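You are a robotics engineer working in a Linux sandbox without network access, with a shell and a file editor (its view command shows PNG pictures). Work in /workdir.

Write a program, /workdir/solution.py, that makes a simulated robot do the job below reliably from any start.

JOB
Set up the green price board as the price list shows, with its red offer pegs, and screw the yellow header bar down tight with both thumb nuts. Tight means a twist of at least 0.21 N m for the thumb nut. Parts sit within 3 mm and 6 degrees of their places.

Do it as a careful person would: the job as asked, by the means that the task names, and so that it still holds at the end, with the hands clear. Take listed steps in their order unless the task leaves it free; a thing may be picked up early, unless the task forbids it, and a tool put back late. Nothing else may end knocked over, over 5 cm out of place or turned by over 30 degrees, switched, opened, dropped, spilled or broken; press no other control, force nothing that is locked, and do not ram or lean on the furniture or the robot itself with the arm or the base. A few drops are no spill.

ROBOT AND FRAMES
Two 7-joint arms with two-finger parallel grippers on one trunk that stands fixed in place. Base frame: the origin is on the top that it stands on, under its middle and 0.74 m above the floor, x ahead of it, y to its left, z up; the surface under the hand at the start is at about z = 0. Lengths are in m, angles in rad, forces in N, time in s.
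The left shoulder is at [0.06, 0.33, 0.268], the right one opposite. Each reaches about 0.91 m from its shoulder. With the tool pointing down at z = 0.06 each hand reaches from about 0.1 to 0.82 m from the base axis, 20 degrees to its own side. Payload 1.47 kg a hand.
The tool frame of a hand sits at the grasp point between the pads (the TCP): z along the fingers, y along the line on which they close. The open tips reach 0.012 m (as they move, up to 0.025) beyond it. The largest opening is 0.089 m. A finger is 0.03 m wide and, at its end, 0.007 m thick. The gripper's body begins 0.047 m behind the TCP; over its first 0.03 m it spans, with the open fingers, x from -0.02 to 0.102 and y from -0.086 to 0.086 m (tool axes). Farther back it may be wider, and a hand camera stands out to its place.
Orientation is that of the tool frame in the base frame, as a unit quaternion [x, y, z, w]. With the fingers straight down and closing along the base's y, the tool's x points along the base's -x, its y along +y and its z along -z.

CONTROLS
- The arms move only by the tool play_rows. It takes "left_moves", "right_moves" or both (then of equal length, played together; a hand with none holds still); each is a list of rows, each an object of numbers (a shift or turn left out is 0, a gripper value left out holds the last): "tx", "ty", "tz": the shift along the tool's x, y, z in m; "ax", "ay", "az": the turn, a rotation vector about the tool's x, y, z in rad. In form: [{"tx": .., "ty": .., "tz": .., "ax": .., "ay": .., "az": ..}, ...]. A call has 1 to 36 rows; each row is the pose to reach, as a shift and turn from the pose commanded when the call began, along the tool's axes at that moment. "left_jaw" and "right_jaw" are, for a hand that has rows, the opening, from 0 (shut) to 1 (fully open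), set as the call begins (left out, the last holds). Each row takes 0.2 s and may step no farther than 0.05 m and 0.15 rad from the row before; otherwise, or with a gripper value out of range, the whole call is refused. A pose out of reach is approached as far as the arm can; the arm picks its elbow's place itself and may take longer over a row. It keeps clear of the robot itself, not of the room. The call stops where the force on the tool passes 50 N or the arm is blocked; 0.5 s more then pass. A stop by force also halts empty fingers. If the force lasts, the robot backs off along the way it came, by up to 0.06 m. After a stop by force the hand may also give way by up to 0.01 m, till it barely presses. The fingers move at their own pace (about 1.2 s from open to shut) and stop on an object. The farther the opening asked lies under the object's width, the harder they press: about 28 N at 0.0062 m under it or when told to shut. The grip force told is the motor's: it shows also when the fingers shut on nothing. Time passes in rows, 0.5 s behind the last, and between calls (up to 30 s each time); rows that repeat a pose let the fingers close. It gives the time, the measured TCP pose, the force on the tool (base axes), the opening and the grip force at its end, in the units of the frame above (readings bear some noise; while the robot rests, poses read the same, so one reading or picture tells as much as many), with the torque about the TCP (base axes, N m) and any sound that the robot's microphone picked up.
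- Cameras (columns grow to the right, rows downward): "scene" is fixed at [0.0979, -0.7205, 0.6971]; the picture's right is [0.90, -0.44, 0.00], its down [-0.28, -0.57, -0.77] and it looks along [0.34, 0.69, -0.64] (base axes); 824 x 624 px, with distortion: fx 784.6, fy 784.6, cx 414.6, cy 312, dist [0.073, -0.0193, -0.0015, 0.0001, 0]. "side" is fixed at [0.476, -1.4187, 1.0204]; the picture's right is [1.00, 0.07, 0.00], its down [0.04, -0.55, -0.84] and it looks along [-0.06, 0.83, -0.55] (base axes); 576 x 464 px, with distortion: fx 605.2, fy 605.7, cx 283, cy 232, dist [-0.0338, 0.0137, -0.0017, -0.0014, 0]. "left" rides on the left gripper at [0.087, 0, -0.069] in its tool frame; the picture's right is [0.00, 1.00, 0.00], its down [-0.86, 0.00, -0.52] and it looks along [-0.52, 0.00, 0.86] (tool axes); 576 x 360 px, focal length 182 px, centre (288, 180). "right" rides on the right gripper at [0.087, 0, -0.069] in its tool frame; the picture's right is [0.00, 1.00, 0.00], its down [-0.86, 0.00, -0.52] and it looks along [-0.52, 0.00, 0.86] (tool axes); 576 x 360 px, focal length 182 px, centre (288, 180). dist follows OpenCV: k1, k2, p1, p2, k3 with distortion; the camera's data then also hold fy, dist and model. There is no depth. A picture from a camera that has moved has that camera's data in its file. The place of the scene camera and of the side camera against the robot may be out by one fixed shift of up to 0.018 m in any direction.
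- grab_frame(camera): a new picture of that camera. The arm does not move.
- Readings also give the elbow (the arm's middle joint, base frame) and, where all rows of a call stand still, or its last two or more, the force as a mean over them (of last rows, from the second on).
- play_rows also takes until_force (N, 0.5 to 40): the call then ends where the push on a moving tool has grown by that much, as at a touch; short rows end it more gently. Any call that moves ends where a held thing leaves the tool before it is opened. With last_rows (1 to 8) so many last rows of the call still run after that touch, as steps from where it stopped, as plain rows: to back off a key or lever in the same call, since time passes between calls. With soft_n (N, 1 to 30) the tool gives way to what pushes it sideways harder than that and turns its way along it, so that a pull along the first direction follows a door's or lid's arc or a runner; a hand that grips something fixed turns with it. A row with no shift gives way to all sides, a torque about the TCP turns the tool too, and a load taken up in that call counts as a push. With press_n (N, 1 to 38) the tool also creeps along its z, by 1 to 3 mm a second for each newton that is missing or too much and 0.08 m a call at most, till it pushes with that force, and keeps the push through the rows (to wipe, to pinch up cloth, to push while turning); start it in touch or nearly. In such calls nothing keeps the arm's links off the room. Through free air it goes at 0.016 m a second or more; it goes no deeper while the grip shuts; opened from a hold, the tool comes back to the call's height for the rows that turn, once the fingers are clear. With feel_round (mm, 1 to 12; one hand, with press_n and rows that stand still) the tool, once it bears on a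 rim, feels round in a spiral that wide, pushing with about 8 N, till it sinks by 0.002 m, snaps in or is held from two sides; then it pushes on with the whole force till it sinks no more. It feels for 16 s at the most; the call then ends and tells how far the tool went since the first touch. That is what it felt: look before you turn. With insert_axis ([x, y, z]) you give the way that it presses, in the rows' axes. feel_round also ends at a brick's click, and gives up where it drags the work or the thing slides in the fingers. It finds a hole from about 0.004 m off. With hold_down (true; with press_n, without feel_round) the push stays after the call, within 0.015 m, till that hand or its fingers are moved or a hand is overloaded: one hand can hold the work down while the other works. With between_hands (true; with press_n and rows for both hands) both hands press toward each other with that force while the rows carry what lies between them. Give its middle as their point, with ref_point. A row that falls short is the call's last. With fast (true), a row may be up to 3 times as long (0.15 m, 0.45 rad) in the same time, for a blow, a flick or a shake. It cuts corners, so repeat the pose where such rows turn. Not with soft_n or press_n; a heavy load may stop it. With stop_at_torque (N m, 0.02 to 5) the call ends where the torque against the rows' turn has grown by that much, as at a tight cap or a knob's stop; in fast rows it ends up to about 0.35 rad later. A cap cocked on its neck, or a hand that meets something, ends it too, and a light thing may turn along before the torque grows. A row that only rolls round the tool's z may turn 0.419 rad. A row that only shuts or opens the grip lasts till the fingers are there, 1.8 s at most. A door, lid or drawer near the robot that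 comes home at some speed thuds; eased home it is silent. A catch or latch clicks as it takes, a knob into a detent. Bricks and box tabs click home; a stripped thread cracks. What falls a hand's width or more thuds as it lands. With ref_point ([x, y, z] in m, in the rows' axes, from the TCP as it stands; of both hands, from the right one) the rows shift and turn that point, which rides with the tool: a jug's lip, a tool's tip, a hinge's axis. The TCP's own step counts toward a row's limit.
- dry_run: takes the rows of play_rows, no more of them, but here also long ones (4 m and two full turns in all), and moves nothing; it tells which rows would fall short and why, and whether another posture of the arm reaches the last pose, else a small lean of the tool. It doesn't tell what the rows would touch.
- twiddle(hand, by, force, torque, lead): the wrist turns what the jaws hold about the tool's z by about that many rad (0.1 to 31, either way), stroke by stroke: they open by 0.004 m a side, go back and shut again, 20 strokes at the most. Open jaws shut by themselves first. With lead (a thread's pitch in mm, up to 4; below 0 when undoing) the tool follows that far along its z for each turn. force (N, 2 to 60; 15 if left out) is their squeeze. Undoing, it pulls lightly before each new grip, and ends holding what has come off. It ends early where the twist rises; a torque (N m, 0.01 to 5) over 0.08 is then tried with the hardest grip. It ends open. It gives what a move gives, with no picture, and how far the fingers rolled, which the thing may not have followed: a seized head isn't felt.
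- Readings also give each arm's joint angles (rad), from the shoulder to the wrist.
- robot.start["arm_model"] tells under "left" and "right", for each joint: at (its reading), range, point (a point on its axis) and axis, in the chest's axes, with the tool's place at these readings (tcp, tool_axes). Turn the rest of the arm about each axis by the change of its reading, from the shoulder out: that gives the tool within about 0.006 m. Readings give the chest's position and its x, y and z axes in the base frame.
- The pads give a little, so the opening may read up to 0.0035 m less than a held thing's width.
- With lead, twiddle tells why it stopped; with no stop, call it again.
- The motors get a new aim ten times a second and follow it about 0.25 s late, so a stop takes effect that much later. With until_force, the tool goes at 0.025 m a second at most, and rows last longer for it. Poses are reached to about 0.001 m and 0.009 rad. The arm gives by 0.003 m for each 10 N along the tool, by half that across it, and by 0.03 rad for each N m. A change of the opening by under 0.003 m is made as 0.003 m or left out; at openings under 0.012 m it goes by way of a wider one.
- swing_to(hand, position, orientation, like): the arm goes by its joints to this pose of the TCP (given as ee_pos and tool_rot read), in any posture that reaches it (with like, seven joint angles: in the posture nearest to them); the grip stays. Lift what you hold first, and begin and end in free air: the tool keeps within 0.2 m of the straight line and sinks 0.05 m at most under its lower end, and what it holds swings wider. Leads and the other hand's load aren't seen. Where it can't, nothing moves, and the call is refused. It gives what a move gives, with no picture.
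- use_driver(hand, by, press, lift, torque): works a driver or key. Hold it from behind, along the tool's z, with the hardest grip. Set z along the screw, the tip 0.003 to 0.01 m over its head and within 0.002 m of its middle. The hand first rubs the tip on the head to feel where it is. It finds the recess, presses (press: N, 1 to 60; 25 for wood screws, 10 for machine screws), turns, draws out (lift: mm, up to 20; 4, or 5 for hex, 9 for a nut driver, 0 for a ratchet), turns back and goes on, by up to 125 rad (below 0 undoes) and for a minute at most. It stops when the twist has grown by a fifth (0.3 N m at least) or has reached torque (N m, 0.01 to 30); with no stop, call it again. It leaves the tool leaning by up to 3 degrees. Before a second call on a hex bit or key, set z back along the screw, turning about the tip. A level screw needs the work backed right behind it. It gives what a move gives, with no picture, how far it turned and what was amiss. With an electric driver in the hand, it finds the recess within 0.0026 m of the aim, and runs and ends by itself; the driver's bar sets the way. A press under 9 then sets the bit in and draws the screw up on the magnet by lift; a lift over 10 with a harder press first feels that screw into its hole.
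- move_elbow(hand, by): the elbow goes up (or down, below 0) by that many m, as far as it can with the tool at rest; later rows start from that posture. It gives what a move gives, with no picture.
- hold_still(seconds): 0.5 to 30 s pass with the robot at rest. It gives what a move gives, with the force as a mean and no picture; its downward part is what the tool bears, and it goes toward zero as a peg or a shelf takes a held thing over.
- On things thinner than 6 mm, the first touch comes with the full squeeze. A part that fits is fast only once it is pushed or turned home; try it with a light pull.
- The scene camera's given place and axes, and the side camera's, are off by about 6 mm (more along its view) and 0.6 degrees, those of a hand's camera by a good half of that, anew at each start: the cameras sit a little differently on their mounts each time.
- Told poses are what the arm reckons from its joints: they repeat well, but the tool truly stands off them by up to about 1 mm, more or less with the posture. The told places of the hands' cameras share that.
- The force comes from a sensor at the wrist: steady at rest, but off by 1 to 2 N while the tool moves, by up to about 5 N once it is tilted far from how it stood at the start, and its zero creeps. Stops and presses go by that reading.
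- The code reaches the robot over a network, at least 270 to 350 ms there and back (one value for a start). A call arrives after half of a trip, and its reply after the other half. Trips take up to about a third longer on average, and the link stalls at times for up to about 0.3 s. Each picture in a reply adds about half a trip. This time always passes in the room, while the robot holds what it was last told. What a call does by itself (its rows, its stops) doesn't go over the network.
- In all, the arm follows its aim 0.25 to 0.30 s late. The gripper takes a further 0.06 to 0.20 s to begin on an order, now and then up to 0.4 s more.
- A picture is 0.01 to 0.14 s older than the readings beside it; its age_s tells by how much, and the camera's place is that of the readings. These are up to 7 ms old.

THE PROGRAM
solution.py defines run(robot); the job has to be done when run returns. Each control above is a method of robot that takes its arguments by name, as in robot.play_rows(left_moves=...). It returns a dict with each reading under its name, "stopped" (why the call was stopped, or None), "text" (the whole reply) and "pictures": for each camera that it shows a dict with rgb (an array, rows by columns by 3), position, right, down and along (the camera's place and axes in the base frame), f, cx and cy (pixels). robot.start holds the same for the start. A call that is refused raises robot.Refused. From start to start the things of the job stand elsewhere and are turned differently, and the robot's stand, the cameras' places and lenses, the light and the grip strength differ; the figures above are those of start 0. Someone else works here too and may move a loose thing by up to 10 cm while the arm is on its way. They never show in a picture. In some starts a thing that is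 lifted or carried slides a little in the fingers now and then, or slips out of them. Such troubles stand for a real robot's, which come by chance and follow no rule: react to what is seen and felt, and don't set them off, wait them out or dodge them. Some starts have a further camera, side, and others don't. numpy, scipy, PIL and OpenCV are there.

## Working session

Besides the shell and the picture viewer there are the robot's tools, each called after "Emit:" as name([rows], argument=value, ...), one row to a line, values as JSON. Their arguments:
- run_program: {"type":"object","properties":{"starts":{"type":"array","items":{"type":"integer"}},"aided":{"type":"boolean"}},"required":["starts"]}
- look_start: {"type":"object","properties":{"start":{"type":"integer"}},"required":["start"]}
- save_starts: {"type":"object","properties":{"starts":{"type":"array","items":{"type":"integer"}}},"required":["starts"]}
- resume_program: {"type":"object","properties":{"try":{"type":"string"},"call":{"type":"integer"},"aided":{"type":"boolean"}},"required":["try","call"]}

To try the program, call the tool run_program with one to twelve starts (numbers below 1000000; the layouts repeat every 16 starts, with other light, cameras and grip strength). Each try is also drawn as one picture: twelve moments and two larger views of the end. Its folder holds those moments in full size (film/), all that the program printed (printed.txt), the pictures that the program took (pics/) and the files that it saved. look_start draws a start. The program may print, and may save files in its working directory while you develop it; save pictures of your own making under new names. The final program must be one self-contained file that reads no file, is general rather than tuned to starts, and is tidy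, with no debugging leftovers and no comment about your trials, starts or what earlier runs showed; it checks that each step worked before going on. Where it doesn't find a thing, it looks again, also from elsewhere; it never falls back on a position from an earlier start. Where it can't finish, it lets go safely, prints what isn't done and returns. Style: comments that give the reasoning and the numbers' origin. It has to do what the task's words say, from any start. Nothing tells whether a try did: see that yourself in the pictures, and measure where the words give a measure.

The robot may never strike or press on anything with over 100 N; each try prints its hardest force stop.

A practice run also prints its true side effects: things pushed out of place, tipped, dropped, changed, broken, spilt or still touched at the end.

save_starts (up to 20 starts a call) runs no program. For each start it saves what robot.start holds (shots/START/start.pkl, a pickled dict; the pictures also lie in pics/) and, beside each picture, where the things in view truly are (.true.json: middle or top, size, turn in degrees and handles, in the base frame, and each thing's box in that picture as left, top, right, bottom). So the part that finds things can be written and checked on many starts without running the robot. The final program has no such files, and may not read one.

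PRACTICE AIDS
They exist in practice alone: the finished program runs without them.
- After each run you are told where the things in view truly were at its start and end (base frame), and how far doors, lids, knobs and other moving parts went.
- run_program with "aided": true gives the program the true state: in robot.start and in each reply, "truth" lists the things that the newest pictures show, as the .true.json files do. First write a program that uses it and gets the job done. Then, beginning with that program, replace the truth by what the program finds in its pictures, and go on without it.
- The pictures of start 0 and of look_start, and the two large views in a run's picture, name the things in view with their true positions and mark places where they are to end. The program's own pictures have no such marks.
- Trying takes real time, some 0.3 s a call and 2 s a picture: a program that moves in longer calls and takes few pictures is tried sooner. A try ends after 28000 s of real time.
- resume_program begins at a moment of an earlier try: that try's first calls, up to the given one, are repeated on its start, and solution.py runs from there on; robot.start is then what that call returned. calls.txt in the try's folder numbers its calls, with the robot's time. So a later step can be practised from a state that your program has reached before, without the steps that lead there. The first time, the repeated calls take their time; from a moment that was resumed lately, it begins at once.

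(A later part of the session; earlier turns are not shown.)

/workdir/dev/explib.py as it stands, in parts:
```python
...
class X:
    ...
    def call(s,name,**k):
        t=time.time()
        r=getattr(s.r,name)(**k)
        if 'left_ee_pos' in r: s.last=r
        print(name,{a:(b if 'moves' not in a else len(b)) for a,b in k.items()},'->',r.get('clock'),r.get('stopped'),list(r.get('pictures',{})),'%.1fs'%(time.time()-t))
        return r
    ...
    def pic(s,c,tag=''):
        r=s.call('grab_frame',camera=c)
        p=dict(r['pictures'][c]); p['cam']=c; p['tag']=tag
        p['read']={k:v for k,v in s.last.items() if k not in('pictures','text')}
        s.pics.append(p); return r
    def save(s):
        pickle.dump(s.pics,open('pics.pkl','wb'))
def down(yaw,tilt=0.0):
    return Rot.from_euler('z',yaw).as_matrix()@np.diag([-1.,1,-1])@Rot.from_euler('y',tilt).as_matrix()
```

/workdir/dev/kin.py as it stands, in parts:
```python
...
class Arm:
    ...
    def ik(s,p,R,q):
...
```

Emit:
run_program(starts=[11])

```text
start 11: the program ran to its end; ended at 94 s after 96 calls; force stops 0; side effects: none; picture: runs/004_start11/film.png
truly, at the start (base frame, m): price board middle [0.314, 0.12, 0.023], turned 79.0 degrees; pine name block middle [0.271, -0.075, 0.016], turned -102.0 degrees; number one block middle [0.336, 0.349, 0.016], turned -97.0 degrees; number two block middle [0.153, 0.368, 0.016], turned -109.0 degrees; number zero block middle [0.406, 0.288, 0.016], turned -96.0 degrees; offer peg middle [0.11, -0.189, 0.012], turned -165.0 degrees; softener name block middle [0.352, -0.098, 0.016], turned -95.0 degrees; number one block middle [0.303, 0.277, 0.016], turned -101.0 degrees; number seven block middle [0.181, 0.285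, 0.016], turned -82.0 degrees; number five block middle [0.395, 0.34, 0.016], turned -105.0 degrees; drink mix name block middle [0.187, -0.064, 0.016], turned -112.0 degrees; number three block middle [0.232, 0.413, 0.016], turned -128.0 degrees; number four block middle [0.354, 0.287, 0.016], turned -86.0 degrees; number nine block middle [0.247, 0.269, 0.016], turned -99.0 degrees; offer peg middle [0.497, -0.109, 0.012], turned 136.0 degrees; header bar middle [0.549, -0.181, 0.006], turned -176.0 degrees
truly, at the end (base frame, m): price board middle [0.314, 0.12, 0.023], turned 79.0 degrees; pine name block middle [0.271, -0.075, 0.016], turned -102.0 degrees; number one block middle [0.336, 0.349, 0.016], turned -97.0 degrees; number two block middle [0.153, 0.368, 0.016], turned -109.0 degrees; number zero block middle [0.406, 0.288, 0.016], turned -96.0 degrees; offer peg middle [0.11, -0.189, 0.012], turned -165.0 degrees; softener name block middle [0.352, -0.098, 0.016], turned -95.0 degrees; number one block middle [0.303, 0.277, 0.016], turned -101.0 degrees; number seven block middle [0.181, 0.285, 0.016], turned -82.0 degrees; number five block middle [0.395, 0.34, 0.016], turned -105.0 degrees; drink mix name block middle [0.187, -0.064, 0.016], turned -112.0 degrees; number three block middle [0.232, 0.413, 0.016], turned -128.0 degrees; number four block middle [0.354, 0.287, 0.016], turned -86.0 degrees; number nine block middle [0.247, 0.269, 0.016], turned -99.0 degrees; offer peg middle [0.497, -0.109, 0.012], turned 136.0 degrees; header bar middle [0.549, -0.181, 0.006], turned -176.0 degrees
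s the last pose from here; it does with the tool turned by [0.244, 0.0, 0.105] rad about the base axes) 0.8
dry right [0.1, -0.08, 0.033] every row is in reach 0.3
dry right [0.1, -0.08, 0.033] every row is in reach 0.8
dry right [0.1, -0.08, 0.033] every row is in reach 0.4
dry right [0.13, 0.0, 0.033] every row is in reach 0.3
dry right [0.13, 0.0, 0.033] every row is in reach 0.4
dry right [0.13, 0.0, 0.033] every row is in reach 0.3
dry right [0.15, 0.37, 0.033] right hand would fall short: row 6, 7, 8, 9, 10 (row 6: the arm would meet the other arm; short by 0.038 m and 0.0 rad; no clear posture reaches the last pose from here) 0.6
dry right [0.15, 0.37, 0.033] right hand would fall short: row 5, 6, 7, 8, 9, 10 (row 5: the arm would meet the other arm; short by 0.013 m and 0.052 rad; no clear posture reaches the last pose from here) 0.7
dry right [0.15, 0.37, 0.033] right hand would fall short: row 5, 6, 7, 8, 9, 10 (row 5: the arm would meet the other arm; short by 0.004 m and 0.017 rad; no clear posture reaches the last pose from here) 0.8
dry right [0.17, 0.33, 0.033] right hand would fall short: row 7, 8, 9, 10 (row 7: the arm would meet the other arm; short by 0.039 m and 0.0 rad; no clear posture reaches the last pose from here) 0.6
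dry right [0.17, 0.33, 0.033] right hand would fall short: row 6, 7, 8, 9, 10 (row 6: the arm would meet the other arm; short by 0.019 m and 0.087 rad; no clear posture reaches the last pose from here; it does with the tool turned by [0.367, 0.367, 0.0] rad about the base axes) 0.7
dry right [0.17, 0.33, 0.033] right hand would fall short: row 6, 7, 8, 9, 10 (row 6: the arm would meet the other arm; short by 0.017 m and 0.07 rad; no clear posture reaches the last pose from here) 0.5
dry right [0.12, 0.23, 0.033] right hand would fall short: row 8, 9, 10 (row 8: the arm would meet the other arm; short by 0.021 m and 0.0 rad; no clear posture reaches the last pose from here; it does with the tool turned by [0.0, 0.524, 0.0] rad about the base axes) 0.5
dry right [0.12, 0.23, 0.033] right hand would fall short: row 8, 9, 10 (row 8: the arm would meet the other arm; short by 0.021 m and 0.122 rad; no clear posture reaches the last pose from here; it does with the tool turned by [0.524, 0.0, 0.0] rad about the base axes) 1.2
dry right [0.12, 0.23, 0.033] right hand would fall short: row 8, 9, 10 (row 8: the arm would meet the other arm; short by 0.032 m and 0.175 rad; no clear posture reaches the last pose from here) 0.8
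```

```bash
cd /workdir && cut -c1-330 runs/004_start11/printed.txt | grep -v "^hold_still\|^grab_frame\|^play_rows"
```

```text
ik [-1.000e-03 -6.550e-01  0.000e+00  2.407e+00 -0.000e+00  1.390e+00
 -2.142e+00]
swing_to {'hand': 'right', 'position': [0.35, -0.33, 0.3], 'orientation': [0.47942553860420295, 0.8775825618903726, 0.0, 0.0], 'like': [-0.0006456011505013848, -0.655270637420938, 0.0, 2.406746745171584, -7.641648978484739e-06, 1.3900831549298385, -2.14187428641426]} -> 2.9 None [] 2.3s
    [0.3508, -0.3298, 0.3] [0.003, -0.649, -0.003, 2.403, 0.0, 1.389, -2.143] []
ik [ 0.    -0.531  0.     2.767 -0.     0.906 -1.572]
swing_to {'hand': 'left', 'position': [0.35, 0.33, 0.15], 'orientation': [-0.706825181105366, 0.7073882691671998, 0.0, 0.0], 'like': [0.0003910796053423482, -0.530781897852509, 0.0, 2.7667806884913073, -0.00010360566376155234, 0.9056526596409196, -1.5715293456421]} -> 8.7 None [] 4.5s
    [0.3504, 0.3298, 0.1501] [0.04, -0.527, -0.038, 2.763, -0.026, 0.909, -1.548] []
[0.3505, 0.3299, 0.1501] [0.708, -0.707, -0.002, 0.001]
[0.3505, 0.3299, 0.1501] [0.708, -0.707, -0.002, 0.001]
[0.3505, 0.3299, 0.1501] [0.708, -0.707, -0.002, 0.001]
0.03 [0.35, 0.2996, 0.1501] [0.708, -0.707, -0.002, 0.0]
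[0.3501, 0.2999, 0.1501] [0.708, -0.707, -0.002, 0.001]
[0.3501, 0.2999, 0.15] [0.708, -0.707, -0.002, 0.001]
-0.03 [0.3499, 0.3301, 0.1501] [0.708, -0.706, -0.001, 0.002]
[0.35, 0.3298, 0.1502] [0.708, -0.706, -0.002, 0.001]
[0.35, 0.3298, 0.1502] [0.708, -0.706, -0.002, 0.001]
0.001 [0.3504, 0.329, 0.1501] [0.708, -0.706, -0.002, 0.001]
[0.3504, 0.329, 0.1501] [0.708, -0.706, -0.002, 0.001]
[0.3504, 0.329, 0.1501] [0.708, -0.706, -0.002, 0.001]
0.0005 [0.3504, 0.329, 0.1501] [0.708, -0.706, -0.002, 0.001]
[0.3504, 0.329, 0.1501] [0.708, -0.706, -0.002, 0.001]
[0.3504, 0.329, 0.1501] [0.708, -0.706, -0.002, 0.001]
0.0003 [0.3497, 0.3276, 0.1502] [0.707, -0.707, -0.002, 0.001]
[0.3497, 0.3277, 0.1502] [0.708, -0.706, -0.002, 0.001]
[0.3498, 0.3277, 0.1502] [0.708, -0.706, -0.002, 0.001]
-0.0003 [0.3498, 0.3277, 0.1502] [0.708, -0.706, -0.002, 0.001]
[0.3497, 0.3277, 0.1502] [0.708, -0.706, -0.002, 0.001]
[0.3498, 0.3277, 0.1502] [0.708, -0.706, -0.002, 0.001]
-0.0005 [0.3506, 0.3292, 0.15] [0.708, -0.706, -0.002, 0.001]
[0.3505, 0.3291, 0.15] [0.708, -0.706, -0.002, 0.001]
[0.3505, 0.3291, 0.1499] [0.708, -0.706, -0.002, 0.001]
dry left [0.32, 0.33, 0.033] every row is in reach 0.4
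dry left [0.28, 0.33, 0.033] every row is in reach 0.2
dry left [0.25, 0.33, 0.033] every row is in reach 0.4
dry left [0.23, 0.33, 0.033] left hand would fall short: row 10 (row 10: joint 4 at its end (1 is at the shoulder); short by 0.008 m and 0.0 rad; another posture of the arm reaches the last pose) 0.4
dry left [0.21, 0.33, 0.033] left hand would fall short: row 9, 10 (row 9: joint 2, 4 at its end (1 is at the shoulder); short by 0.009 m and 0.0 rad; no clear posture reaches the last pose from here; it does with the tool turned by [-0.192, 0.192, 0.0] rad about the base axes) 0.5
dry left [0.19, 0.33, 0.033] left hand would fall short: row 8, 9, 10 (row 8: joint 2, 4 at its end (1 is at the shoulder); short by 0.006 m and 0.0 rad; no clear posture reaches the last pose from here; it does with the tool turned by [-0.367, 0.367, 0.0] rad about the base axes) 0.5
dry left [0.16999999999999998, 0.33, 0.033] left hand would fall short: row 8, 9, 10 (row 8: joint 2, 4 at its end (1 is at the shoulder); short by 0.02 m and 0.0 rad; no clear posture reaches the last pose from here) 0.4
dry left [0.158, 0.33, 0.033] left hand would fall short: row 7, 8, 9, 10 (row 7: joint 2, 4 at its end (1 is at the shoulder); short by 0.006 m and 0.0 rad; no clear posture reaches the last pose from here) 0.5
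dry left [0.21, 0.33, 0.033] left hand would fall short: row 10 (row 10: the arm would meet the robot's body; short by 0.003 m and 0.017 rad; no clear posture reaches the last pose from here; it does with the tool turned by [-0.262, 0.0, 0.0] rad about the base axes) 0.6
dry left [0.21, 0.33, 0.033] left hand would fall short: row 10 (row 10: the arm would meet the robot's body; short by 0.004 m and 0.0 rad; no clear posture reaches the last pose from here; it does with the tool turned by [-0.192, 0.157, 0.087] rad about the base axes) 0.5
dry left [0.19, 0.33, 0.033] left hand would fall short: row 9, 10 (row 9: the arm would meet the robot's body; short by 0.006 m and 0.017 rad; no clear posture reaches the last pose from here; it does with the tool turned by [-0.367, 0.332, -0.175] rad about the base axes) 1.0
dry left [0.19, 0.33, 0.033] left hand would fall short: row 9, 10 (row 9: the arm would meet the robot's body; short by 0.007 m and 0.017 rad; no clear posture reaches the last pose from here; it does with the tool turned by [-0.367, 0.332, 0.175] rad about the base axes) 0.6
dry left [0.16999999999999998, 0.33, 0.033] left hand would fall short: row 9, 10 (row 9: the arm would meet the robot's body; short by 0.019 m and 0.052 rad; no clear posture reaches the last pose from here) 0.6
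dry left [0.16999999999999998, 0.33, 0.033] left hand would fall short: row 9, 10 (row 9: the arm would meet the robot's body; short by 0.02 m and 0.052 rad; no clear posture reaches the last pose from here) 0.5
dry left [0.158, 0.33, 0.033] left hand would fall short: row 8, 9, 10 (row 8: the arm would meet the robot's body; short by 0.007 m and 0.017 rad; no clear posture reaches the last pose from here) 0.5
dry left [0.158, 0.33, 0.033] left hand would fall short: row 8, 9, 10 (row 8: the arm would meet the robot's body; short by 0.007 m and 0.017 rad; no clear posture reaches the last pose from here) 0.5
ik [ 0.000e+00 -5.310e-01  0.000e+00  2.767e+00 -0.000e+00  9.060e-01
 -2.000e-03]
swing_to {'hand': 'left', 'position': [0.35, 0.33, 0.15], 'orientation': [0.9999996829318346, -0.0007963267107332633, 0.0, 0.0], 'like': [0.00015090738309542218, -0.5310867472378278, 0.0, 2.7669866052672045, -0.00010319509117984182, 0.9057515386901391, -0.0017699607568291142]} -> 56.8 None [] 1.8s
    [0.3501, 0.33, 0.1499] [-0.005, -0.531, 0.007, 2.766, 0.002, 0.906, -0.003] []
dry left [0.21, 0.33, 0.033] left hand would fall short: row 9, 10 (row 9: joint 2, 4 at its end (1 is at the shoulder); short by 0.008 m and 0.0 rad; another posture of the arm reaches the last pose) 0.8
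dry left [0.21, 0.33, 0.033] left hand would fall short: row 7, 8, 9, 10 (row 7: joint 2, 4 at its end (1 is at the shoulder); short by 0.02 m and 0.035 rad; no clear posture reaches the last pose from here; it does with the tool turned by [-0.175, 0.192, -0.052] rad about the base axes) 0.3
dry left [0.21, 0.33, 0.033] left hand would fall short: row 5, 6, 7, 8, 9, 10 (row 5: joint 2, 4 at its end (1 is at the shoulder); short by 0.009 m and 0.035 rad; no clear posture reaches the last pose from here; it does with the tool turned by [-0.297, 0.367, -0.209] rad about the base axes) 0.4
dry left [0.19, 0.33, 0.033] left hand would fall short: row 8, 9, 10 (row 8: joint 4 at its end (1 is at the shoulder); short by 0.006 m and 0.0 rad; another posture of the arm reaches the last pose) 0.5
dry left [0.19, 0.33, 0.033] left hand would fall short: row 6, 7, 8, 9, 10 (row 6: joint 2, 4 at its end (1 is at the shoulder); short by 0.01 m and 0.017 rad; no clear posture reaches the last pose from here; it does with the tool turned by [-0.349, 0.367, -0.105] rad about the base axes) 0.4
dry left [0.19, 0.33, 0.033] left hand would fall short: row 5, 6, 7, 8, 9, 10 (row 5: joint 4 at its end (1 is at the shoulder); short by 0.017 m and 0.052 rad; no clear posture reaches the last pose from here) 0.5
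dry left [0.16999999999999998, 0.33, 0.033] left hand would fall short: row 8, 9, 10 (row 8: joint 2, 4 at its end (1 is at the shoulder); short by 0.019 m and 0.0 rad; no clear posture reaches the last pose from here; it does with the tool turned by [0.0, 0.262, 0.0] rad about the base axes) 0.4
dry left [0.16999999999999998, 0.33, 0.033] left hand would fall short: row 6, 7, 8, 9, 10 (row 6: joint 4 at its end (1 is at the shoulder); short by 0.019 m and 0.035 rad; no clear posture reaches the last pose from here; it does with the tool turned by [0.0, 0.524, 0.0] rad about the base axes) 0.5
dry left [0.16999999999999998, 0.33, 0.033] left hand would fall short: row 5, 6, 7, 8, 9, 10 (row 5: joint 2, 4 at its end (1 is at the shoulder); short by 0.02 m and 0.052 rad; no clear posture reaches the last pose from here) 0.5
dry left [0.158, 0.33, 0.033] left hand would fall short: row 7, 8, 9, 10 (row 7: joint 2, 4 at its end (1 is at the shoulder); short by 0.005 m and 0.0 rad; no clear posture reaches the last pose from here; it does with the tool turned by [-0.367, 0.367, 0.0] rad about the base axes) 0.3
dry left [0.158, 0.33, 0.033] left hand would fall short: row 6, 7, 8, 9, 10 (row 6: joint 2, 4 at its end (1 is at the shoulder); short by 0.022 m and 0.035 rad; no clear posture reaches the last pose from here) 0.4
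dry left [0.158, 0.33, 0.033] left hand would fall short: row 5, 6, 7, 8, 9, 10 (row 5: joint 2, 4 at its end (1 is at the shoulder); short by 0.023 m and 0.07 rad; no clear posture reaches the last pose from here) 0.5
ik [ 0.    -0.37   0.     2.746 -3.141 -0.765  1.569]
swing_to {'hand': 'left', 'position': [0.22, 0.33, 0.12], 'orientation': [-0.706825181105366, 0.7073882691671998, 0.0, 0.0], 'like': [0.00012083272084861818, -0.37003454215142106, 0.0, 2.746327021580635, -3.141392446642344, -0.7653523055122942, 1.5694745124965381]} -> 67.6 None [] 3.6s
    [0.2197, 0.3304, 0.1204] [-0.253, -0.38, 0.19, 2.749, -3.044, -0.771, 1.422] []
dry left [0.21, 0.33, 0.033] left hand would fall short: row 9, 10 (row 9: the arm would meet the robot's body; short by 0.006 m and 0.0 rad; no clear posture reaches the last pose from here; it does with the tool turned by [-0.192, 0.192, 0.0] rad about the base axes) 0.5
dry left [0.19, 0.33, 0.033] left hand would fall short: row 6, 7, 8, 9, 10 (row 6: the arm would meet the robot's body; short by 0.005 m and 0.0 rad; no clear posture reaches the last pose from here; it does with the tool turned by [-0.367, 0.367, 0.0] rad about the base axes) 0.5
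dry left [0.16999999999999998, 0.33, 0.033] left hand would fall short: row 4, 5, 6, 7, 8, 9, 10 (row 4: the arm would meet the robot's body; short by 0.008 m and 0.0 rad; no clear posture reaches the last pose from here) 0.4
dry left [0.158, 0.33, 0.033] left hand would fall short: row 3, 4, 5, 6, 7, 8, 9, 10 (row 3: the arm would meet the robot's body; short by 0.004 m and 0.0 rad; no clear posture reaches the last pose from here) 0.5
ik [-0.92  -0.553  0.     2.198 -0.     1.497 -2.492]
swing_to {'hand': 'left', 'position': [0.25, 0.58, 0.35], 'orientation': [-0.706825181105366, 0.7073882691671998, 0.0, 0.0], 'like': [-0.9200123898837345, -0.5527068425896955, 0.0, 2.1976951860722416, -2.6962978707967267e-05, 1.4966632046885628, -2.492012465252491]} -> 76.5 None [] 4.6s
    [0.2496, 0.58, 0.3494] [-0.853, -0.557, -0.047, 2.201, -0.028, 1.494, -2.461] []
ik [ 1.169 -0.344  0.     2.47  -0.     1.016 -0.402]
swing_to {'hand': 'right', 'position': [0.2, 0.0, 0.2], 'orientation': [0.706825181105366, 0.7073882691671998, 0.0, 0.0], 'like': [1.1692925867656623, -0.3441908914630303, 0.0, 2.4698457855559095, -1.7378453089023083e-05, 1.0159036914697346, -0.40193100290413186]} -> 79.5 None [] 2.4s
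    [0.2001, 0.0013, 0.2003] [1.138, -0.337, 0.031, 2.461, 0.009, 1.021, -0.412] []
dry right [0.068, -0.082, 0.033] every row is in reach 0.6
dry right [0.068, -0.082, 0.033] every row is in reach 0.5
dry right [0.068, -0.082, 0.033] every row is in reach 0.8
dry right [0.08, -0.02, 0.033] right hand would fall short: row 10 (row 10: the arm would meet the robot's body; short by 0.023 m and 0.0 rad; no clear posture reaches the last pose from here) 0.5
dry right [0.08, -0.02, 0.033] every row is in reach 0.3
dry right [0.08, -0.02, 0.033] right hand would fall short: row 9, 10 (row 9: the arm would meet the robot's body; short by 0.005 m and 0.035 rad; no clear posture reaches the last pose from here; it does with the tool turned by [0.489, 0.0, 0.209] rad about the base axes) 0.5
dry right [0.09, -0.04, 0.033] every row is in reach 0.3
dry right [0.09, -0.04, 0.033] every row is in reach 0.3
dry right [0.09, -0.04, 0.033] right hand would fall short: row 10 (row 10: the arm would meet the robot's body; short by 0.009 m and 0.07 rad; no clear posture reaches the last pose from here; it does with the tool turned by [0.244, 0.0, 0.105] rad about the base axes) 0.8
dry right [0.1, -0.08, 0.033] every row is in reach 0.3
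dry right [0.1, -0.08, 0.033] every row is in reach 0.8
dry right [0.1, -0.08, 0.033] every row is in reach 0.4
dry right [0.13, 0.0, 0.033] every row is in reach 0.3
dry right [0.13, 0.0, 0.033] every row is in reach 0.4
dry right [0.13, 0.0, 0.033] every row is in reach 0.3
dry right [0.15, 0.37, 0.033] right hand would fall short: row 6, 7, 8, 9, 10 (row 6: the arm would meet the other arm; short by 0.038 m and 0.0 rad; no clear posture reaches the last pose from here) 0.6
dry right [0.15, 0.37, 0.033] right hand would fall short: row 5, 6, 7, 8, 9, 10 (row 5: the arm would meet the other arm; short by 0.013 m and 0.052 rad; no clear posture reaches the last pose from here) 0.7
dry right [0.15, 0.37, 0.033] right hand would fall short: row 5, 6, 7, 8, 9, 10 (row 5: the arm would meet the other arm; short by 0.004 m and 0.017 rad; no clear posture reaches the last pose from here) 0.8
dry right [0.17, 0.33, 0.033] right hand would fall short: row 7, 8, 9, 10 (row 7: the arm would meet the other arm; short by 0.039 m and 0.0 rad; no clear posture reaches the last pose from here) 0.6
dry right [0.17, 0.33, 0.033] right hand would fall short: row 6, 7, 8, 9, 10 (row 6: the arm would meet the other arm; short by 0.019 m and 0.087 rad; no clear posture reaches the last pose from here; it does with the tool turned by [0.367, 0.367, 0.0] rad about the base axes) 0.7
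dry right [0.17, 0.33, 0.033] right hand would fall short: row 6, 7, 8, 9, 10 (row 6: the arm would meet the other arm; short by 0.017 m and 0.07 rad; no clear posture reaches the last pose from here) 0.5
dry right [0.12, 0.23, 0.033] right hand would fall short: row 8, 9, 10 (row 8: the arm would meet the other arm; short by 0.021 m and 0.0 rad; no clear posture reaches the last pose from here; it does with the tool turned by [0.0, 0.524, 0.0] rad about the base axes) 0.5
dry right [0.12, 0.23, 0.033] right hand would fall short: row 8, 9, 10 (row 8: the arm would meet the other arm; short by 0.021 m and 0.122 rad; no clear posture reaches the last pose from here; it does with the tool turned by [0.524, 0.0, 0.0] rad about the base axes) 1.2
dry right [0.12, 0.23, 0.033] right hand would fall short: row 8, 9, 10 (row 8: the arm would meet the other arm; short by 0.032 m and 0.175 rad; no clear posture reaches the last pose from here) 0.8
```

```bash
cd /workdir && cat dev/explib.py dev/kin.py > solution.py; cat >> solution.py <<'E'
def run(robot):
    x=X(robot)
    A={h:Arm(robot.start,h) for h in('left','right')}
    def swing(h,p,R,q3=0,seed=None):
        p=np.array(p); S=A[h].pt[0]; az=np.arctan2(p[1]-S[1],p[0]-S[0])*(1 if h=='right' else -1)
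        q=A[h].ik(p,R,seed if seed is not None else [az,0.1,q3,2.1,0,1.0,0])
        r=x.call('swing_to',hand=h,position=list(map(float,p)),orientation=list(map(float,Rot.from_matrix(R).as_quat())),like=list(map(float,q)))
    swing('left',[0.30,0.45,0.30],down(1.57))
    swing('right',[0.30,0.02,0.12],down(-1.57))
    def show(tag,r): print(tag,np.round((np.array(r['right_ee_pos'])-[0.30,0.02,0.12])*1000,1),r['right_tool_rot'],r['right_joint angles'])
    show('0',robot.hold_still(seconds=0.5))
    c=0
    for d in [0.0003]*14+[-0.0003]*14:
        c+=d; show('%.1f'%(c*1000),robot.play_rows(right_moves=[dict(tx=d)]))
    print('zero rows')
    for i in range(3): show('z',robot.play_rows(right_moves=[dict(tx=0)]*3))
    print('out and back')
    for d in [0.0,0.0,0.0,0.0003,0.0003,0.0003,0.0003,0.0003,0.0003]:
        c+=d; show('%.1f'%(c*1000),robot.play_rows(right_moves=[dict(tz=-0.01),dict(tz=-0.01),dict(tx=d),dict(tx=d),dict(tx=d)]))
    print('slow descents')
    for i in range(12):
        show('d',robot.play_rows(right_moves=[dict(tz=0.001*(i+1)) for i in range(2)]))
    print('until force')
    for i in range(6):
        show('u',robot.play_rows(right_moves=[dict(tz=-0.003)],until_force=5))
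    x.save()
E
```

```text
(no output)
```

Emit:
run_program(starts=[8])

```text
start 8: the program ran to its end; ended at 80 s after 61 calls; force stops 0; side effects: none; picture: runs/005_start8/film.png
truly, at the start (base frame, m): price board middle [0.286, 0.022, 0.023], turned 5.0 degrees; pine name block middle [0.304, -0.154, 0.016], turned -95.0 degrees; number one block middle [0.349, 0.234, 0.016], turned -80.0 degrees; number two block middle [0.314, 0.354, 0.016], turned -58.0 degrees; number zero block middle [0.404, 0.174, 0.016], turned -98.0 degrees; offer peg middle [0.068, -0.082, 0.012], turned -153.0 degrees; softener name block middle [0.437, -0.063, 0.016], turned -84.0 degrees; number one block middle [0.296, 0.199, 0.016], turned -88.0 degrees; number seven block middle [0.13, 0.045, 0.016], turned -101.0 degrees; number five block middle [0.408, 0.262, 0.016], turned -100.0 degrees; drink mix name block middle [0.218, -0.165, 0.016], turned -56.0 degrees; number three block middle [0.22, 0.185, 0.016], turned -73.0 degrees; number four block middle [0.354, 0.18, 0.016], turned -94.0 degrees; number nine block middle [0.136, 0.131, 0.016], turned -73.0 degrees; offer peg middle [0.353, -0.217, 0.012], turned -98.0 degrees; header bar middle [0.432, -0.242, 0.006], turned -84.0 degrees
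truly, at the end (base frame, m): price board middle [0.286, 0.022, 0.023], turned 5.0 degrees; pine name block middle [0.304, -0.154, 0.016], turned -95.0 degrees; number one block middle [0.349, 0.234, 0.016], turned -80.0 degrees; number two block middle [0.314, 0.354, 0.016], turned -58.0 degrees; number zero block middle [0.404, 0.174, 0.016], turned -98.0 degrees; offer peg middle [0.068, -0.082, 0.012], turned -153.0 degrees; softener name block middle [0.437, -0.063, 0.016], turned -84.0 degrees; number one block middle [0.296, 0.199, 0.016], turned -88.0 degrees; number seven block middle [0.13, 0.045, 0.016], turned -101.0 degrees; number five block middle [0.408, 0.262, 0.016], turned -100.0 degrees; drink mix name block middle [0.218, -0.165, 0.016], turned -56.0 degrees; number three block middle [0.22, 0.185, 0.016], turned -73.0 degrees; number four block middle [0.354, 0.18, 0.016], turned -94.0 degrees; number nine block middle [0.136, 0.131, 0.016], turned -73.0 degrees; offer peg middle [0.353, -0.217, 0.012], turned -98.0 degrees; header bar middle [0.432, -0.242, 0.006], turned -84.0 degrees
0.3 [-0.1 -0.4  0.2] [0.705, 0.709, -0.001, -0.002] [1.044, 0.009, -0.075, 2.368, 0.005, 0.764, -0.611]
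0.6 [-0.4  0.7  0.5] [0.705, 0.709, -0.001, -0.002] [1.042, 0.01, -0.072, 2.367, 0.007, 0.766, -0.609]
0.9 [-0.4  0.9  0. ] [0.705, 0.709, -0.001, -0.002] [1.038, 0.012, -0.068, 2.367, 0.007, 0.764, -0.609]
1.2 [-0.5  1.2 -0.3] [0.705, 0.709, -0.001, -0.002] [1.035, 0.012, -0.065, 2.365, 0.007, 0.764, -0.609]
1.5 [-0.3  1.3  0.3] [0.705, 0.709, -0.001, -0.002] [1.031, 0.012, -0.061, 2.363, 0.007, 0.766, -0.609]
1.8 [0.5 1.7 0.4] [0.705, 0.709, -0.001, -0.002] [1.028, 0.014, -0.059, 2.361, 0.007, 0.766, -0.611]
slow descents
d [-0.7  1.5 -2.2] [0.705, 0.709, -0.001, -0.002] [1.028, 0.017, -0.058, 2.367, 0.007, 0.759, -0.609]
d [-0.1  1.6 -4.2] [0.705, 0.709, -0.001, -0.002] [1.028, 0.023, -0.058, 2.367, 0.007, 0.752, -0.609]
d [ 0.   1.9 -6.1] [0.705, 0.709, -0.001, -0.002] [1.028, 0.028, -0.058, 2.368, 0.007, 0.747, -0.611]
d [ 0.1  1.8 -8.3] [0.705, 0.709, -0.001, -0.002] [1.028, 0.031, -0.056, 2.368, 0.009, 0.742, -0.611]
d [  0.1   1.9 -10.2] [0.705, 0.709, -0.001, -0.002] [1.026, 0.037, -0.056, 2.37, 0.009, 0.735, -0.611]
d [  0.3   2.3 -12.1] [0.705, 0.709, -0.001, -0.002] [1.026, 0.04, -0.056, 2.372, 0.009, 0.73, -0.611]
d [  0.3   2.1 -14.2] [0.705, 0.709, -0.001, -0.002] [1.026, 0.045, -0.056, 2.374, 0.009, 0.723, -0.611]
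d [ -0.4   1.3 -16.3] [0.705, 0.709, -0.001, -0.002] [1.026, 0.047, -0.056, 2.381, 0.009, 0.716, -0.613]
d [ -0.3   1.4 -18.3] [0.705, 0.709, -0.001, -0.002] [1.025, 0.052, -0.054, 2.381, 0.01, 0.71, -0.613]
d [  0.    1.4 -20.6] [0.705, 0.709, -0.001, -0.002] [1.025, 0.058, -0.054, 2.381, 0.01, 0.703, -0.613]
d [  0.    1.6 -22.7] [0.705, 0.709, -0.001, -0.002] [1.025, 0.063, -0.054, 2.382, 0.01, 0.698, -0.613]
d [  0.2   1.6 -24.5] [0.705, 0.709, -0.001, -0.002] [1.025, 0.066, -0.054, 2.384, 0.01, 0.691, -0.613]
until force
u [  0.    1.6 -21.2] [0.705, 0.709, -0.001, -0.002] [1.023, 0.059, -0.052, 2.382, 0.01, 0.7, -0.613]
u [ -0.1   1.4 -18. ] [0.705, 0.709, -0.001, -0.002] [1.023, 0.051, -0.052, 2.381, 0.009, 0.71, -0.613]
u [  0.1   1.5 -14.8] [0.705, 0.709, 0.0, -0.001] [1.023, 0.044, -0.052, 2.377, 0.009, 0.719, -0.613]
u [  0.    1.4 -11.8] [0.705, 0.709, -0.001, -0.002] [1.023, 0.038, -0.052, 2.375, 0.009, 0.73, -0.611]
u [-0.1  1.3 -8.9] [0.705, 0.709, -0.001, -0.002] [1.021, 0.031, -0.051, 2.372, 0.007, 0.738, -0.611]
u [ 0.1  1.5 -5.8] [0.705, 0.709, 0.001, -0.002] [1.021, 0.024, -0.051, 2.37, 0.007, 0.747, -0.611]
```

```bash
cd /workdir && cut -c1-200 runs/005_start8/printed.txt | grep -v "^swing"
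```

```text
0 [ 0.2 -0.4 -0.4] [0.705, 0.709, -0.001, -0.002] [1.058, 0.01, -0.091, 2.368, 0.007, 0.763, -0.613]
0.3 [ 0.2 -0.4 -0.5] [0.705, 0.709, -0.001, -0.002] [1.058, 0.01, -0.091, 2.368, 0.007, 0.763, -0.613]
0.6 [ 0.   0.7 -0.5] [0.705, 0.709, -0.001, -0.002] [1.058, 0.012, -0.089, 2.365, 0.007, 0.763, -0.611]
0.9 [ 0.   0.6 -0.6] [0.705, 0.709, -0.001, -0.002] [1.058, 0.012, -0.089, 2.365, 0.007, 0.763, -0.611]
1.2 [ 0.   0.6 -0.6] [0.705, 0.709, -0.001, -0.002] [1.058, 0.012, -0.089, 2.365, 0.007, 0.763, -0.611]
1.5 [ 0.   1.8 -0.4] [0.705, 0.709, -0.001, -0.002] [1.059, 0.016, -0.089, 2.363, 0.007, 0.764, -0.609]
1.8 [ 0.1  1.6 -0.4] [0.705, 0.709, -0.001, -0.002] [1.059, 0.016, -0.089, 2.363, 0.007, 0.764, -0.609]
2.1 [ 0.   1.7 -0.4] [0.705, 0.709, -0.001, -0.002] [1.059, 0.016, -0.089, 2.363, 0.007, 0.764, -0.609]
2.4 [-0.4  2.6 -0.5] [0.705, 0.709, -0.001, -0.002] [1.059, 0.017, -0.087, 2.36, 0.007, 0.764, -0.609]
2.7 [-0.4  2.6 -0.5] [0.705, 0.709, -0.001, -0.002] [1.059, 0.017, -0.087, 2.36, 0.007, 0.764, -0.609]
3.0 [-0.4  2.6 -0.6] [0.705, 0.709, -0.001, -0.002] [1.059, 0.017, -0.087, 2.36, 0.007, 0.764, -0.609]
3.3 [-0.4  2.6 -0.6] [0.705, 0.709, -0.001, -0.002] [1.059, 0.017, -0.087, 2.36, 0.007, 0.764, -0.609]
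3.6 [-0.5  3.8 -0.5] [0.705, 0.709, -0.001, -0.002] [1.059, 0.019, -0.086, 2.358, 0.007, 0.764, -0.607]
3.9 [-0.4  3.7 -0.5] [0.705, 0.709, -0.001, -0.002] [1.059, 0.019, -0.086, 2.358, 0.007, 0.764, -0.607]
4.2 [-0.4  3.7 -0.5] [0.705, 0.709, -0.001, -0.002] [1.059, 0.019, -0.086, 2.358, 0.007, 0.764, -0.607]
3.9 [-0.4  3.7 -0.5] [0.705, 0.709, -0.001, -0.002] [1.059, 0.019, -0.086, 2.358, 0.007, 0.764, -0.607]
3.6 [-0.4  3.7 -0.5] [0.705, 0.709, -0.001, -0.002] [1.059, 0.019, -0.086, 2.358, 0.007, 0.764, -0.607]
3.3 [-0.4  3.7 -0.5] [0.705, 0.709, -0.001, -0.002] [1.059, 0.019, -0.086, 2.358, 0.007, 0.764, -0.607]
3.0 [-0.3  2.5 -0.6] [0.705, 0.709, -0.001, -0.002] [1.059, 0.017, -0.087, 2.36, 0.007, 0.764, -0.609]
2.7 [-0.4  2.5 -0.6] [0.705, 0.709, -0.001, -0.002] [1.059, 0.017, -0.087, 2.36, 0.007, 0.764, -0.609]
2.4 [-0.4  2.5 -0.6] [0.705, 0.709, -0.001, -0.002] [1.059, 0.017, -0.087, 2.36, 0.007, 0.764, -0.609]
2.1 [-0.4  2.5 -0.6] [0.705, 0.709, -0.001, -0.002] [1.059, 0.017, -0.087, 2.36, 0.007, 0.764, -0.609]
1.8 [0.  1.6 0.5] [0.705, 0.709, -0.001, -0.002] [1.058, 0.012, -0.087, 2.361, 0.007, 0.766, -0.609]
1.5 [-0.1  1.7  0.5] [0.705, 0.709, -0.001, -0.002] [1.058, 0.014, -0.087, 2.361, 0.007, 0.766, -0.609]
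1.2 [-0.1  1.7  0.5] [0.705, 0.709, -0.001, -0.002] [1.058, 0.014, -0.087, 2.361, 0.007, 0.766, -0.609]
0.9 [0.3 0.5 0.5] [0.705, 0.709, -0.001, -0.002] [1.058, 0.01, -0.089, 2.365, 0.007, 0.766, -0.611]
0.6 [0.3 0.6 0.6] [0.705, 0.709, -0.001, -0.002] [1.058, 0.01, -0.089, 2.365, 0.007, 0.766, -0.611]
0.3 [0.3 0.6 0.5] [0.705, 0.709, -0.001, -0.002] [1.058, 0.01, -0.089, 2.365, 0.007, 0.766, -0.611]
0.0 [ 0.3 -0.4  0.3] [0.705, 0.709, -0.001, -0.002] [1.056, 0.009, -0.089, 2.367, 0.007, 0.766, -0.613]
zero rows
z [ 0.5 -0.4  0.4] [0.705, 0.709, -0.001, -0.002] [1.056, 0.009, -0.089, 2.367, 0.007, 0.766, -0.613]
z [ 0.4 -0.5  0.4] [0.705, 0.709, -0.001, -0.002] [1.056, 0.009, -0.089, 2.367, 0.007, 0.766, -0.613]
z [ 0.4 -0.5  0.4] [0.705, 0.709, -0.001, -0.002] [1.056, 0.009, -0.089, 2.367, 0.007, 0.766, -0.613]
out and back
0.0 [ 0.2 -0.8  0.2] [0.705, 0.709, -0.001, -0.002] [1.052, 0.009, -0.086, 2.368, 0.007, 0.764, -0.613]
0.0 [ 0.3  0.  -0.2] [0.705, 0.709, -0.001, -0.002] [1.051, 0.01, -0.082, 2.367, 0.007, 0.764, -0.613]
0.0 [-0.1 -0.4  0.1] [0.705, 0.709, -0.001, -0.002] [1.047, 0.009, -0.079, 2.368, 0.007, 0.764, -0.613]
0.3 [-0.1 -0.4  0.2] [0.705, 0.709, -0.001, -0.002] [1.044, 0.009, -0.075, 2.368, 0.005, 0.764, -0.611]
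0.6 [-0.4  0.7  0.5] [0.705, 0.709, -0.001, -0.002] [1.042, 0.01, -0.072, 2.367, 0.007, 0.766, -0.609]
0.9 [-0.4  0.9  0. ] [0.705, 0.709, -0.001, -0.002] [1.038, 0.012, -0.068, 2.367, 0.007, 0.764, -0.609]
1.2 [-0.5  1.2 -0.3] [0.705, 0.709, -0.001, -0.002] [1.035, 0.012, -0.065, 2.365, 0.007, 0.764, -0.609]
1.5 [-0.3  1.3  0.3] [0.705, 0.709, -0.001, -0.002] [1.031, 0.012, -0.061, 2.363, 0.007, 0.766, -0.609]
1.8 [0.5 1.7 0.4] [0.705, 0.709, -0.001, -0.002] [1.028, 0.014, -0.059, 2.361, 0.007, 0.766, -0.611]
slow descents
d [-0.7  1.5 -2.2] [0.705, 0.709, -0.001, -0.002] [1.028, 0.017, -0.058, 2.367, 0.007, 0.759, -0.609]
d [-0.1  1.6 -4.2] [0.705, 0.709, -0.001, -0.002] [1.028, 0.023, -0.058, 2.367, 0.007, 0.752, -0.609]
d [ 0.   1.9 -6.1] [0.705, 0.709, -0.001, -0.002] [1.028, 0.028, -0.058, 2.368, 0.007, 0.747, -0.611]
d [ 0.1  1.8 -8.3] [0.705, 0.709, -0.001, -0.002] [1.028, 0.031, -0.056, 2.368, 0.009, 0.742, -0.611]
d [  0.1   1.9 -10.2] [0.705, 0.709, -0.001, -0.002] [1.026, 0.037, -0.056, 2.37, 0.009, 0.735, -0.611]
d [  0.3   2.3 -12.1] [0.705, 0.709, -0.001, -0.002] [1.026, 0.04, -0.056, 2.372, 0.009, 0.73, -0.611]
d [  0.3   2.1 -14.2] [0.705, 0.709, -0.001, -0.002] [1.026, 0.045, -0.056, 2.374, 0.009, 0.723, -0.611]
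d [ -0.4   1.3 -16.3] [0.705, 0.709, -0.001, -0.002] [1.026, 0.047, -0.056, 2.381, 0.009, 0.716, -0.613]
d [ -0.3   1.4 -18.3] [0.705, 0.709, -0.001, -0.002] [1.025, 0.052, -0.054, 2.381, 0.01, 0.71, -0.613]
d [  0.    1.4 -20.6] [0.705, 0.709, -0.001, -0.002] [1.025, 0.058, -0.054, 2.381, 0.01, 0.703, -0.613]
d [  0.    1.6 -22.7] [0.705, 0.709, -0.001, -0.002] [1.025, 0.063, -0.054, 2.382, 0.01, 0.698, -0.613]
d [  0.2   1.6 -24.5] [0.705, 0.709, -0.001, -0.002] [1.025, 0.066, -0.054, 2.384, 0.01, 0.691, -0.613]
until force
u [  0.    1.6 -21.2] [0.705, 0.709, -0.001, -0.002] [1.023, 0.059, -0.052, 2.382, 0.01, 0.7, -0.613]
u [ -0.1   1.4 -18. ] [0.705, 0.709, -0.001, -0.002] [1.023, 0.051, -0.052, 2.381, 0.009, 0.71, -0.613]
u [  0.1   1.5 -14.8] [0.705, 0.709, 0.0, -0.001] [1.023, 0.044, -0.052, 2.377, 0.009, 0.719, -0.613]
u [  0.    1.4 -11.8] [0.705, 0.709, -0.001, -0.002] [1.023, 0.038, -0.052, 2.375, 0.009, 0.73, -0.611]
u [-0.1  1.3 -8.9] [0.705, 0.709, -0.001, -0.002] [1.021, 0.031, -0.051, 2.372, 0.007, 0.738, -0.611]
u [ 0.1  1.5 -5.8] [0.705, 0.709, 0.001, -0.002] [1.021, 0.024, -0.051, 2.37, 0.007, 0.747, -0.611]
```

```bash
cd /workdir && cat dev/explib.py dev/kin.py > solution.py; cat >> solution.py <<'E'
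def run(robot):
    x=X(robot)
    A={h:Arm(robot.start,h) for h in('left','right')}
    def swing(h,p,R,pic=True,tag=''):
        p=np.array(p,float); S=A[h].pt[0]; az=np.arctan2(p[1]-S[1],p[0]-S[0])*(1 if h=='right' else -1)
        q=A[h].ik(p,R,[az,0.1,0,2.1,0,1.0,0])
        try:
            r=robot.swing_to(hand=h,position=list(map(float,p)),orientation=list(map(float,Rot.from_matrix(R).as_quat())),like=list(map(float,np.clip(q,-3,3))))
        except robot.Refused as e:
            print('refused',p,e); return
        x.last=robot.hold_still(seconds=0.5)
        if pic: x.pic(h,tag)
    def over(h,xy,z,yaw,tilt,tag,off=0.0):
        R=down(yaw,tilt); c=np.array([xy[0],xy[1],0.])
        swing(h,c+[0,0,z]-R[:,0]*[1,1,0]*off,R,tag=tag)
    T={}
    for t in robot.start['truth']: T.setdefault(t['name'],[]).append(np.array(t['centre']))
    b=T['price board'][0]
    swing('left',[0.25,0.50,0.33],down(1.57),False)
    for yaw,z,tilt in [(-0.3,0.12,0),(-1.57,0.10,0),(-1.57,0.17,0.3),(-2.4,0.12,0.0),(-3.14,0.14,0),(2.3,0.11,0),(1.9,0.15,0.2),(-0.8,0.09,0.3)]:
        over('right',b,z,yaw,tilt,'board',0.05)
    x.pic('scene');x.pic('side')
    swing('right',[0.36,0.0,0.16],down(0,-0.5),tag='sign')
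    swing('right',[0.36,-0.15,0.22],down(-0.4,-0.4),tag='sign')
    swing('right',[0.40,-0.25,0.30],down(-1.0,0.2),tag='sign')
    for n in ('pine name block','drink mix name block','softener name block'):
        over('right',T[n][0]-[0.0,0,0],0.085,-0.5,0,n,0.05)
        over('right',T[n][0]-[0.03,0,0],0.085,-1.57,0,n,0.02)
    over('right',T['header bar'][0]-[0.02,0,0],0.10,-0.5,0,'bar',0.04)
    over('right',T['header bar'][0]-[0.02,0,0],0.09,-1.57,0,'bar',0.0)
    over('right',[0.34,-0.25],0.065,-1.57,0,'peg')
    over('right',[0.30,-0.24],0.07,-0.6,-0.4,'peg')
    over('right',[0.27,-0.24],0.065,-3.14,0.0,'nut')
    over('right',[0.27,-0.24],0.065,1.57,-0.3,'nut')
    x.pic('scene');x.pic('side')
    swing('right',[0.3,-0.40,0.33],down(-1.57),False)
    for yaw,z,tilt in [(0.3,0.12,0),(1.57,0.10,0),(1.57,0.17,0.3),(2.4,0.12,0.0),(3.14,0.14,0),(-2.3,0.11,0),(-1.9,0.15,0.2),(0.8,0.09,0.3)]:
        over('left',b,z,yaw,tilt,'board',0.05)
    for n,c in T.items():
        if 'number' in n:
            c=c[0]; c[0]=max(c[0],0.2)
            over('left',c,0.085,1.57 if c[1]>0.1 else -1.57,0,n,0.06)
    over('left',[0.33,0.26],0.085,0.8,0,'blocks',0.06)
    over('left',[0.33,0.26],0.085,2.4,0,'blocks',0.06)
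    over('left',[0.33,0.26],0.085,3.14,0,'blocks',0.06)
    over('left',[0.33,0.26],0.085,-1.57,0,'blocks',0.06)
    over('left',[0.33,0.30],0.085,1.57,-0.4,'blocks',0.0)
    x.pic('scene');x.pic('side')
    swing('left',[0.40,0.25,0.30],down(1.2,0.2),tag='sign')
    x.save()
E
```

```text
(no output)
```

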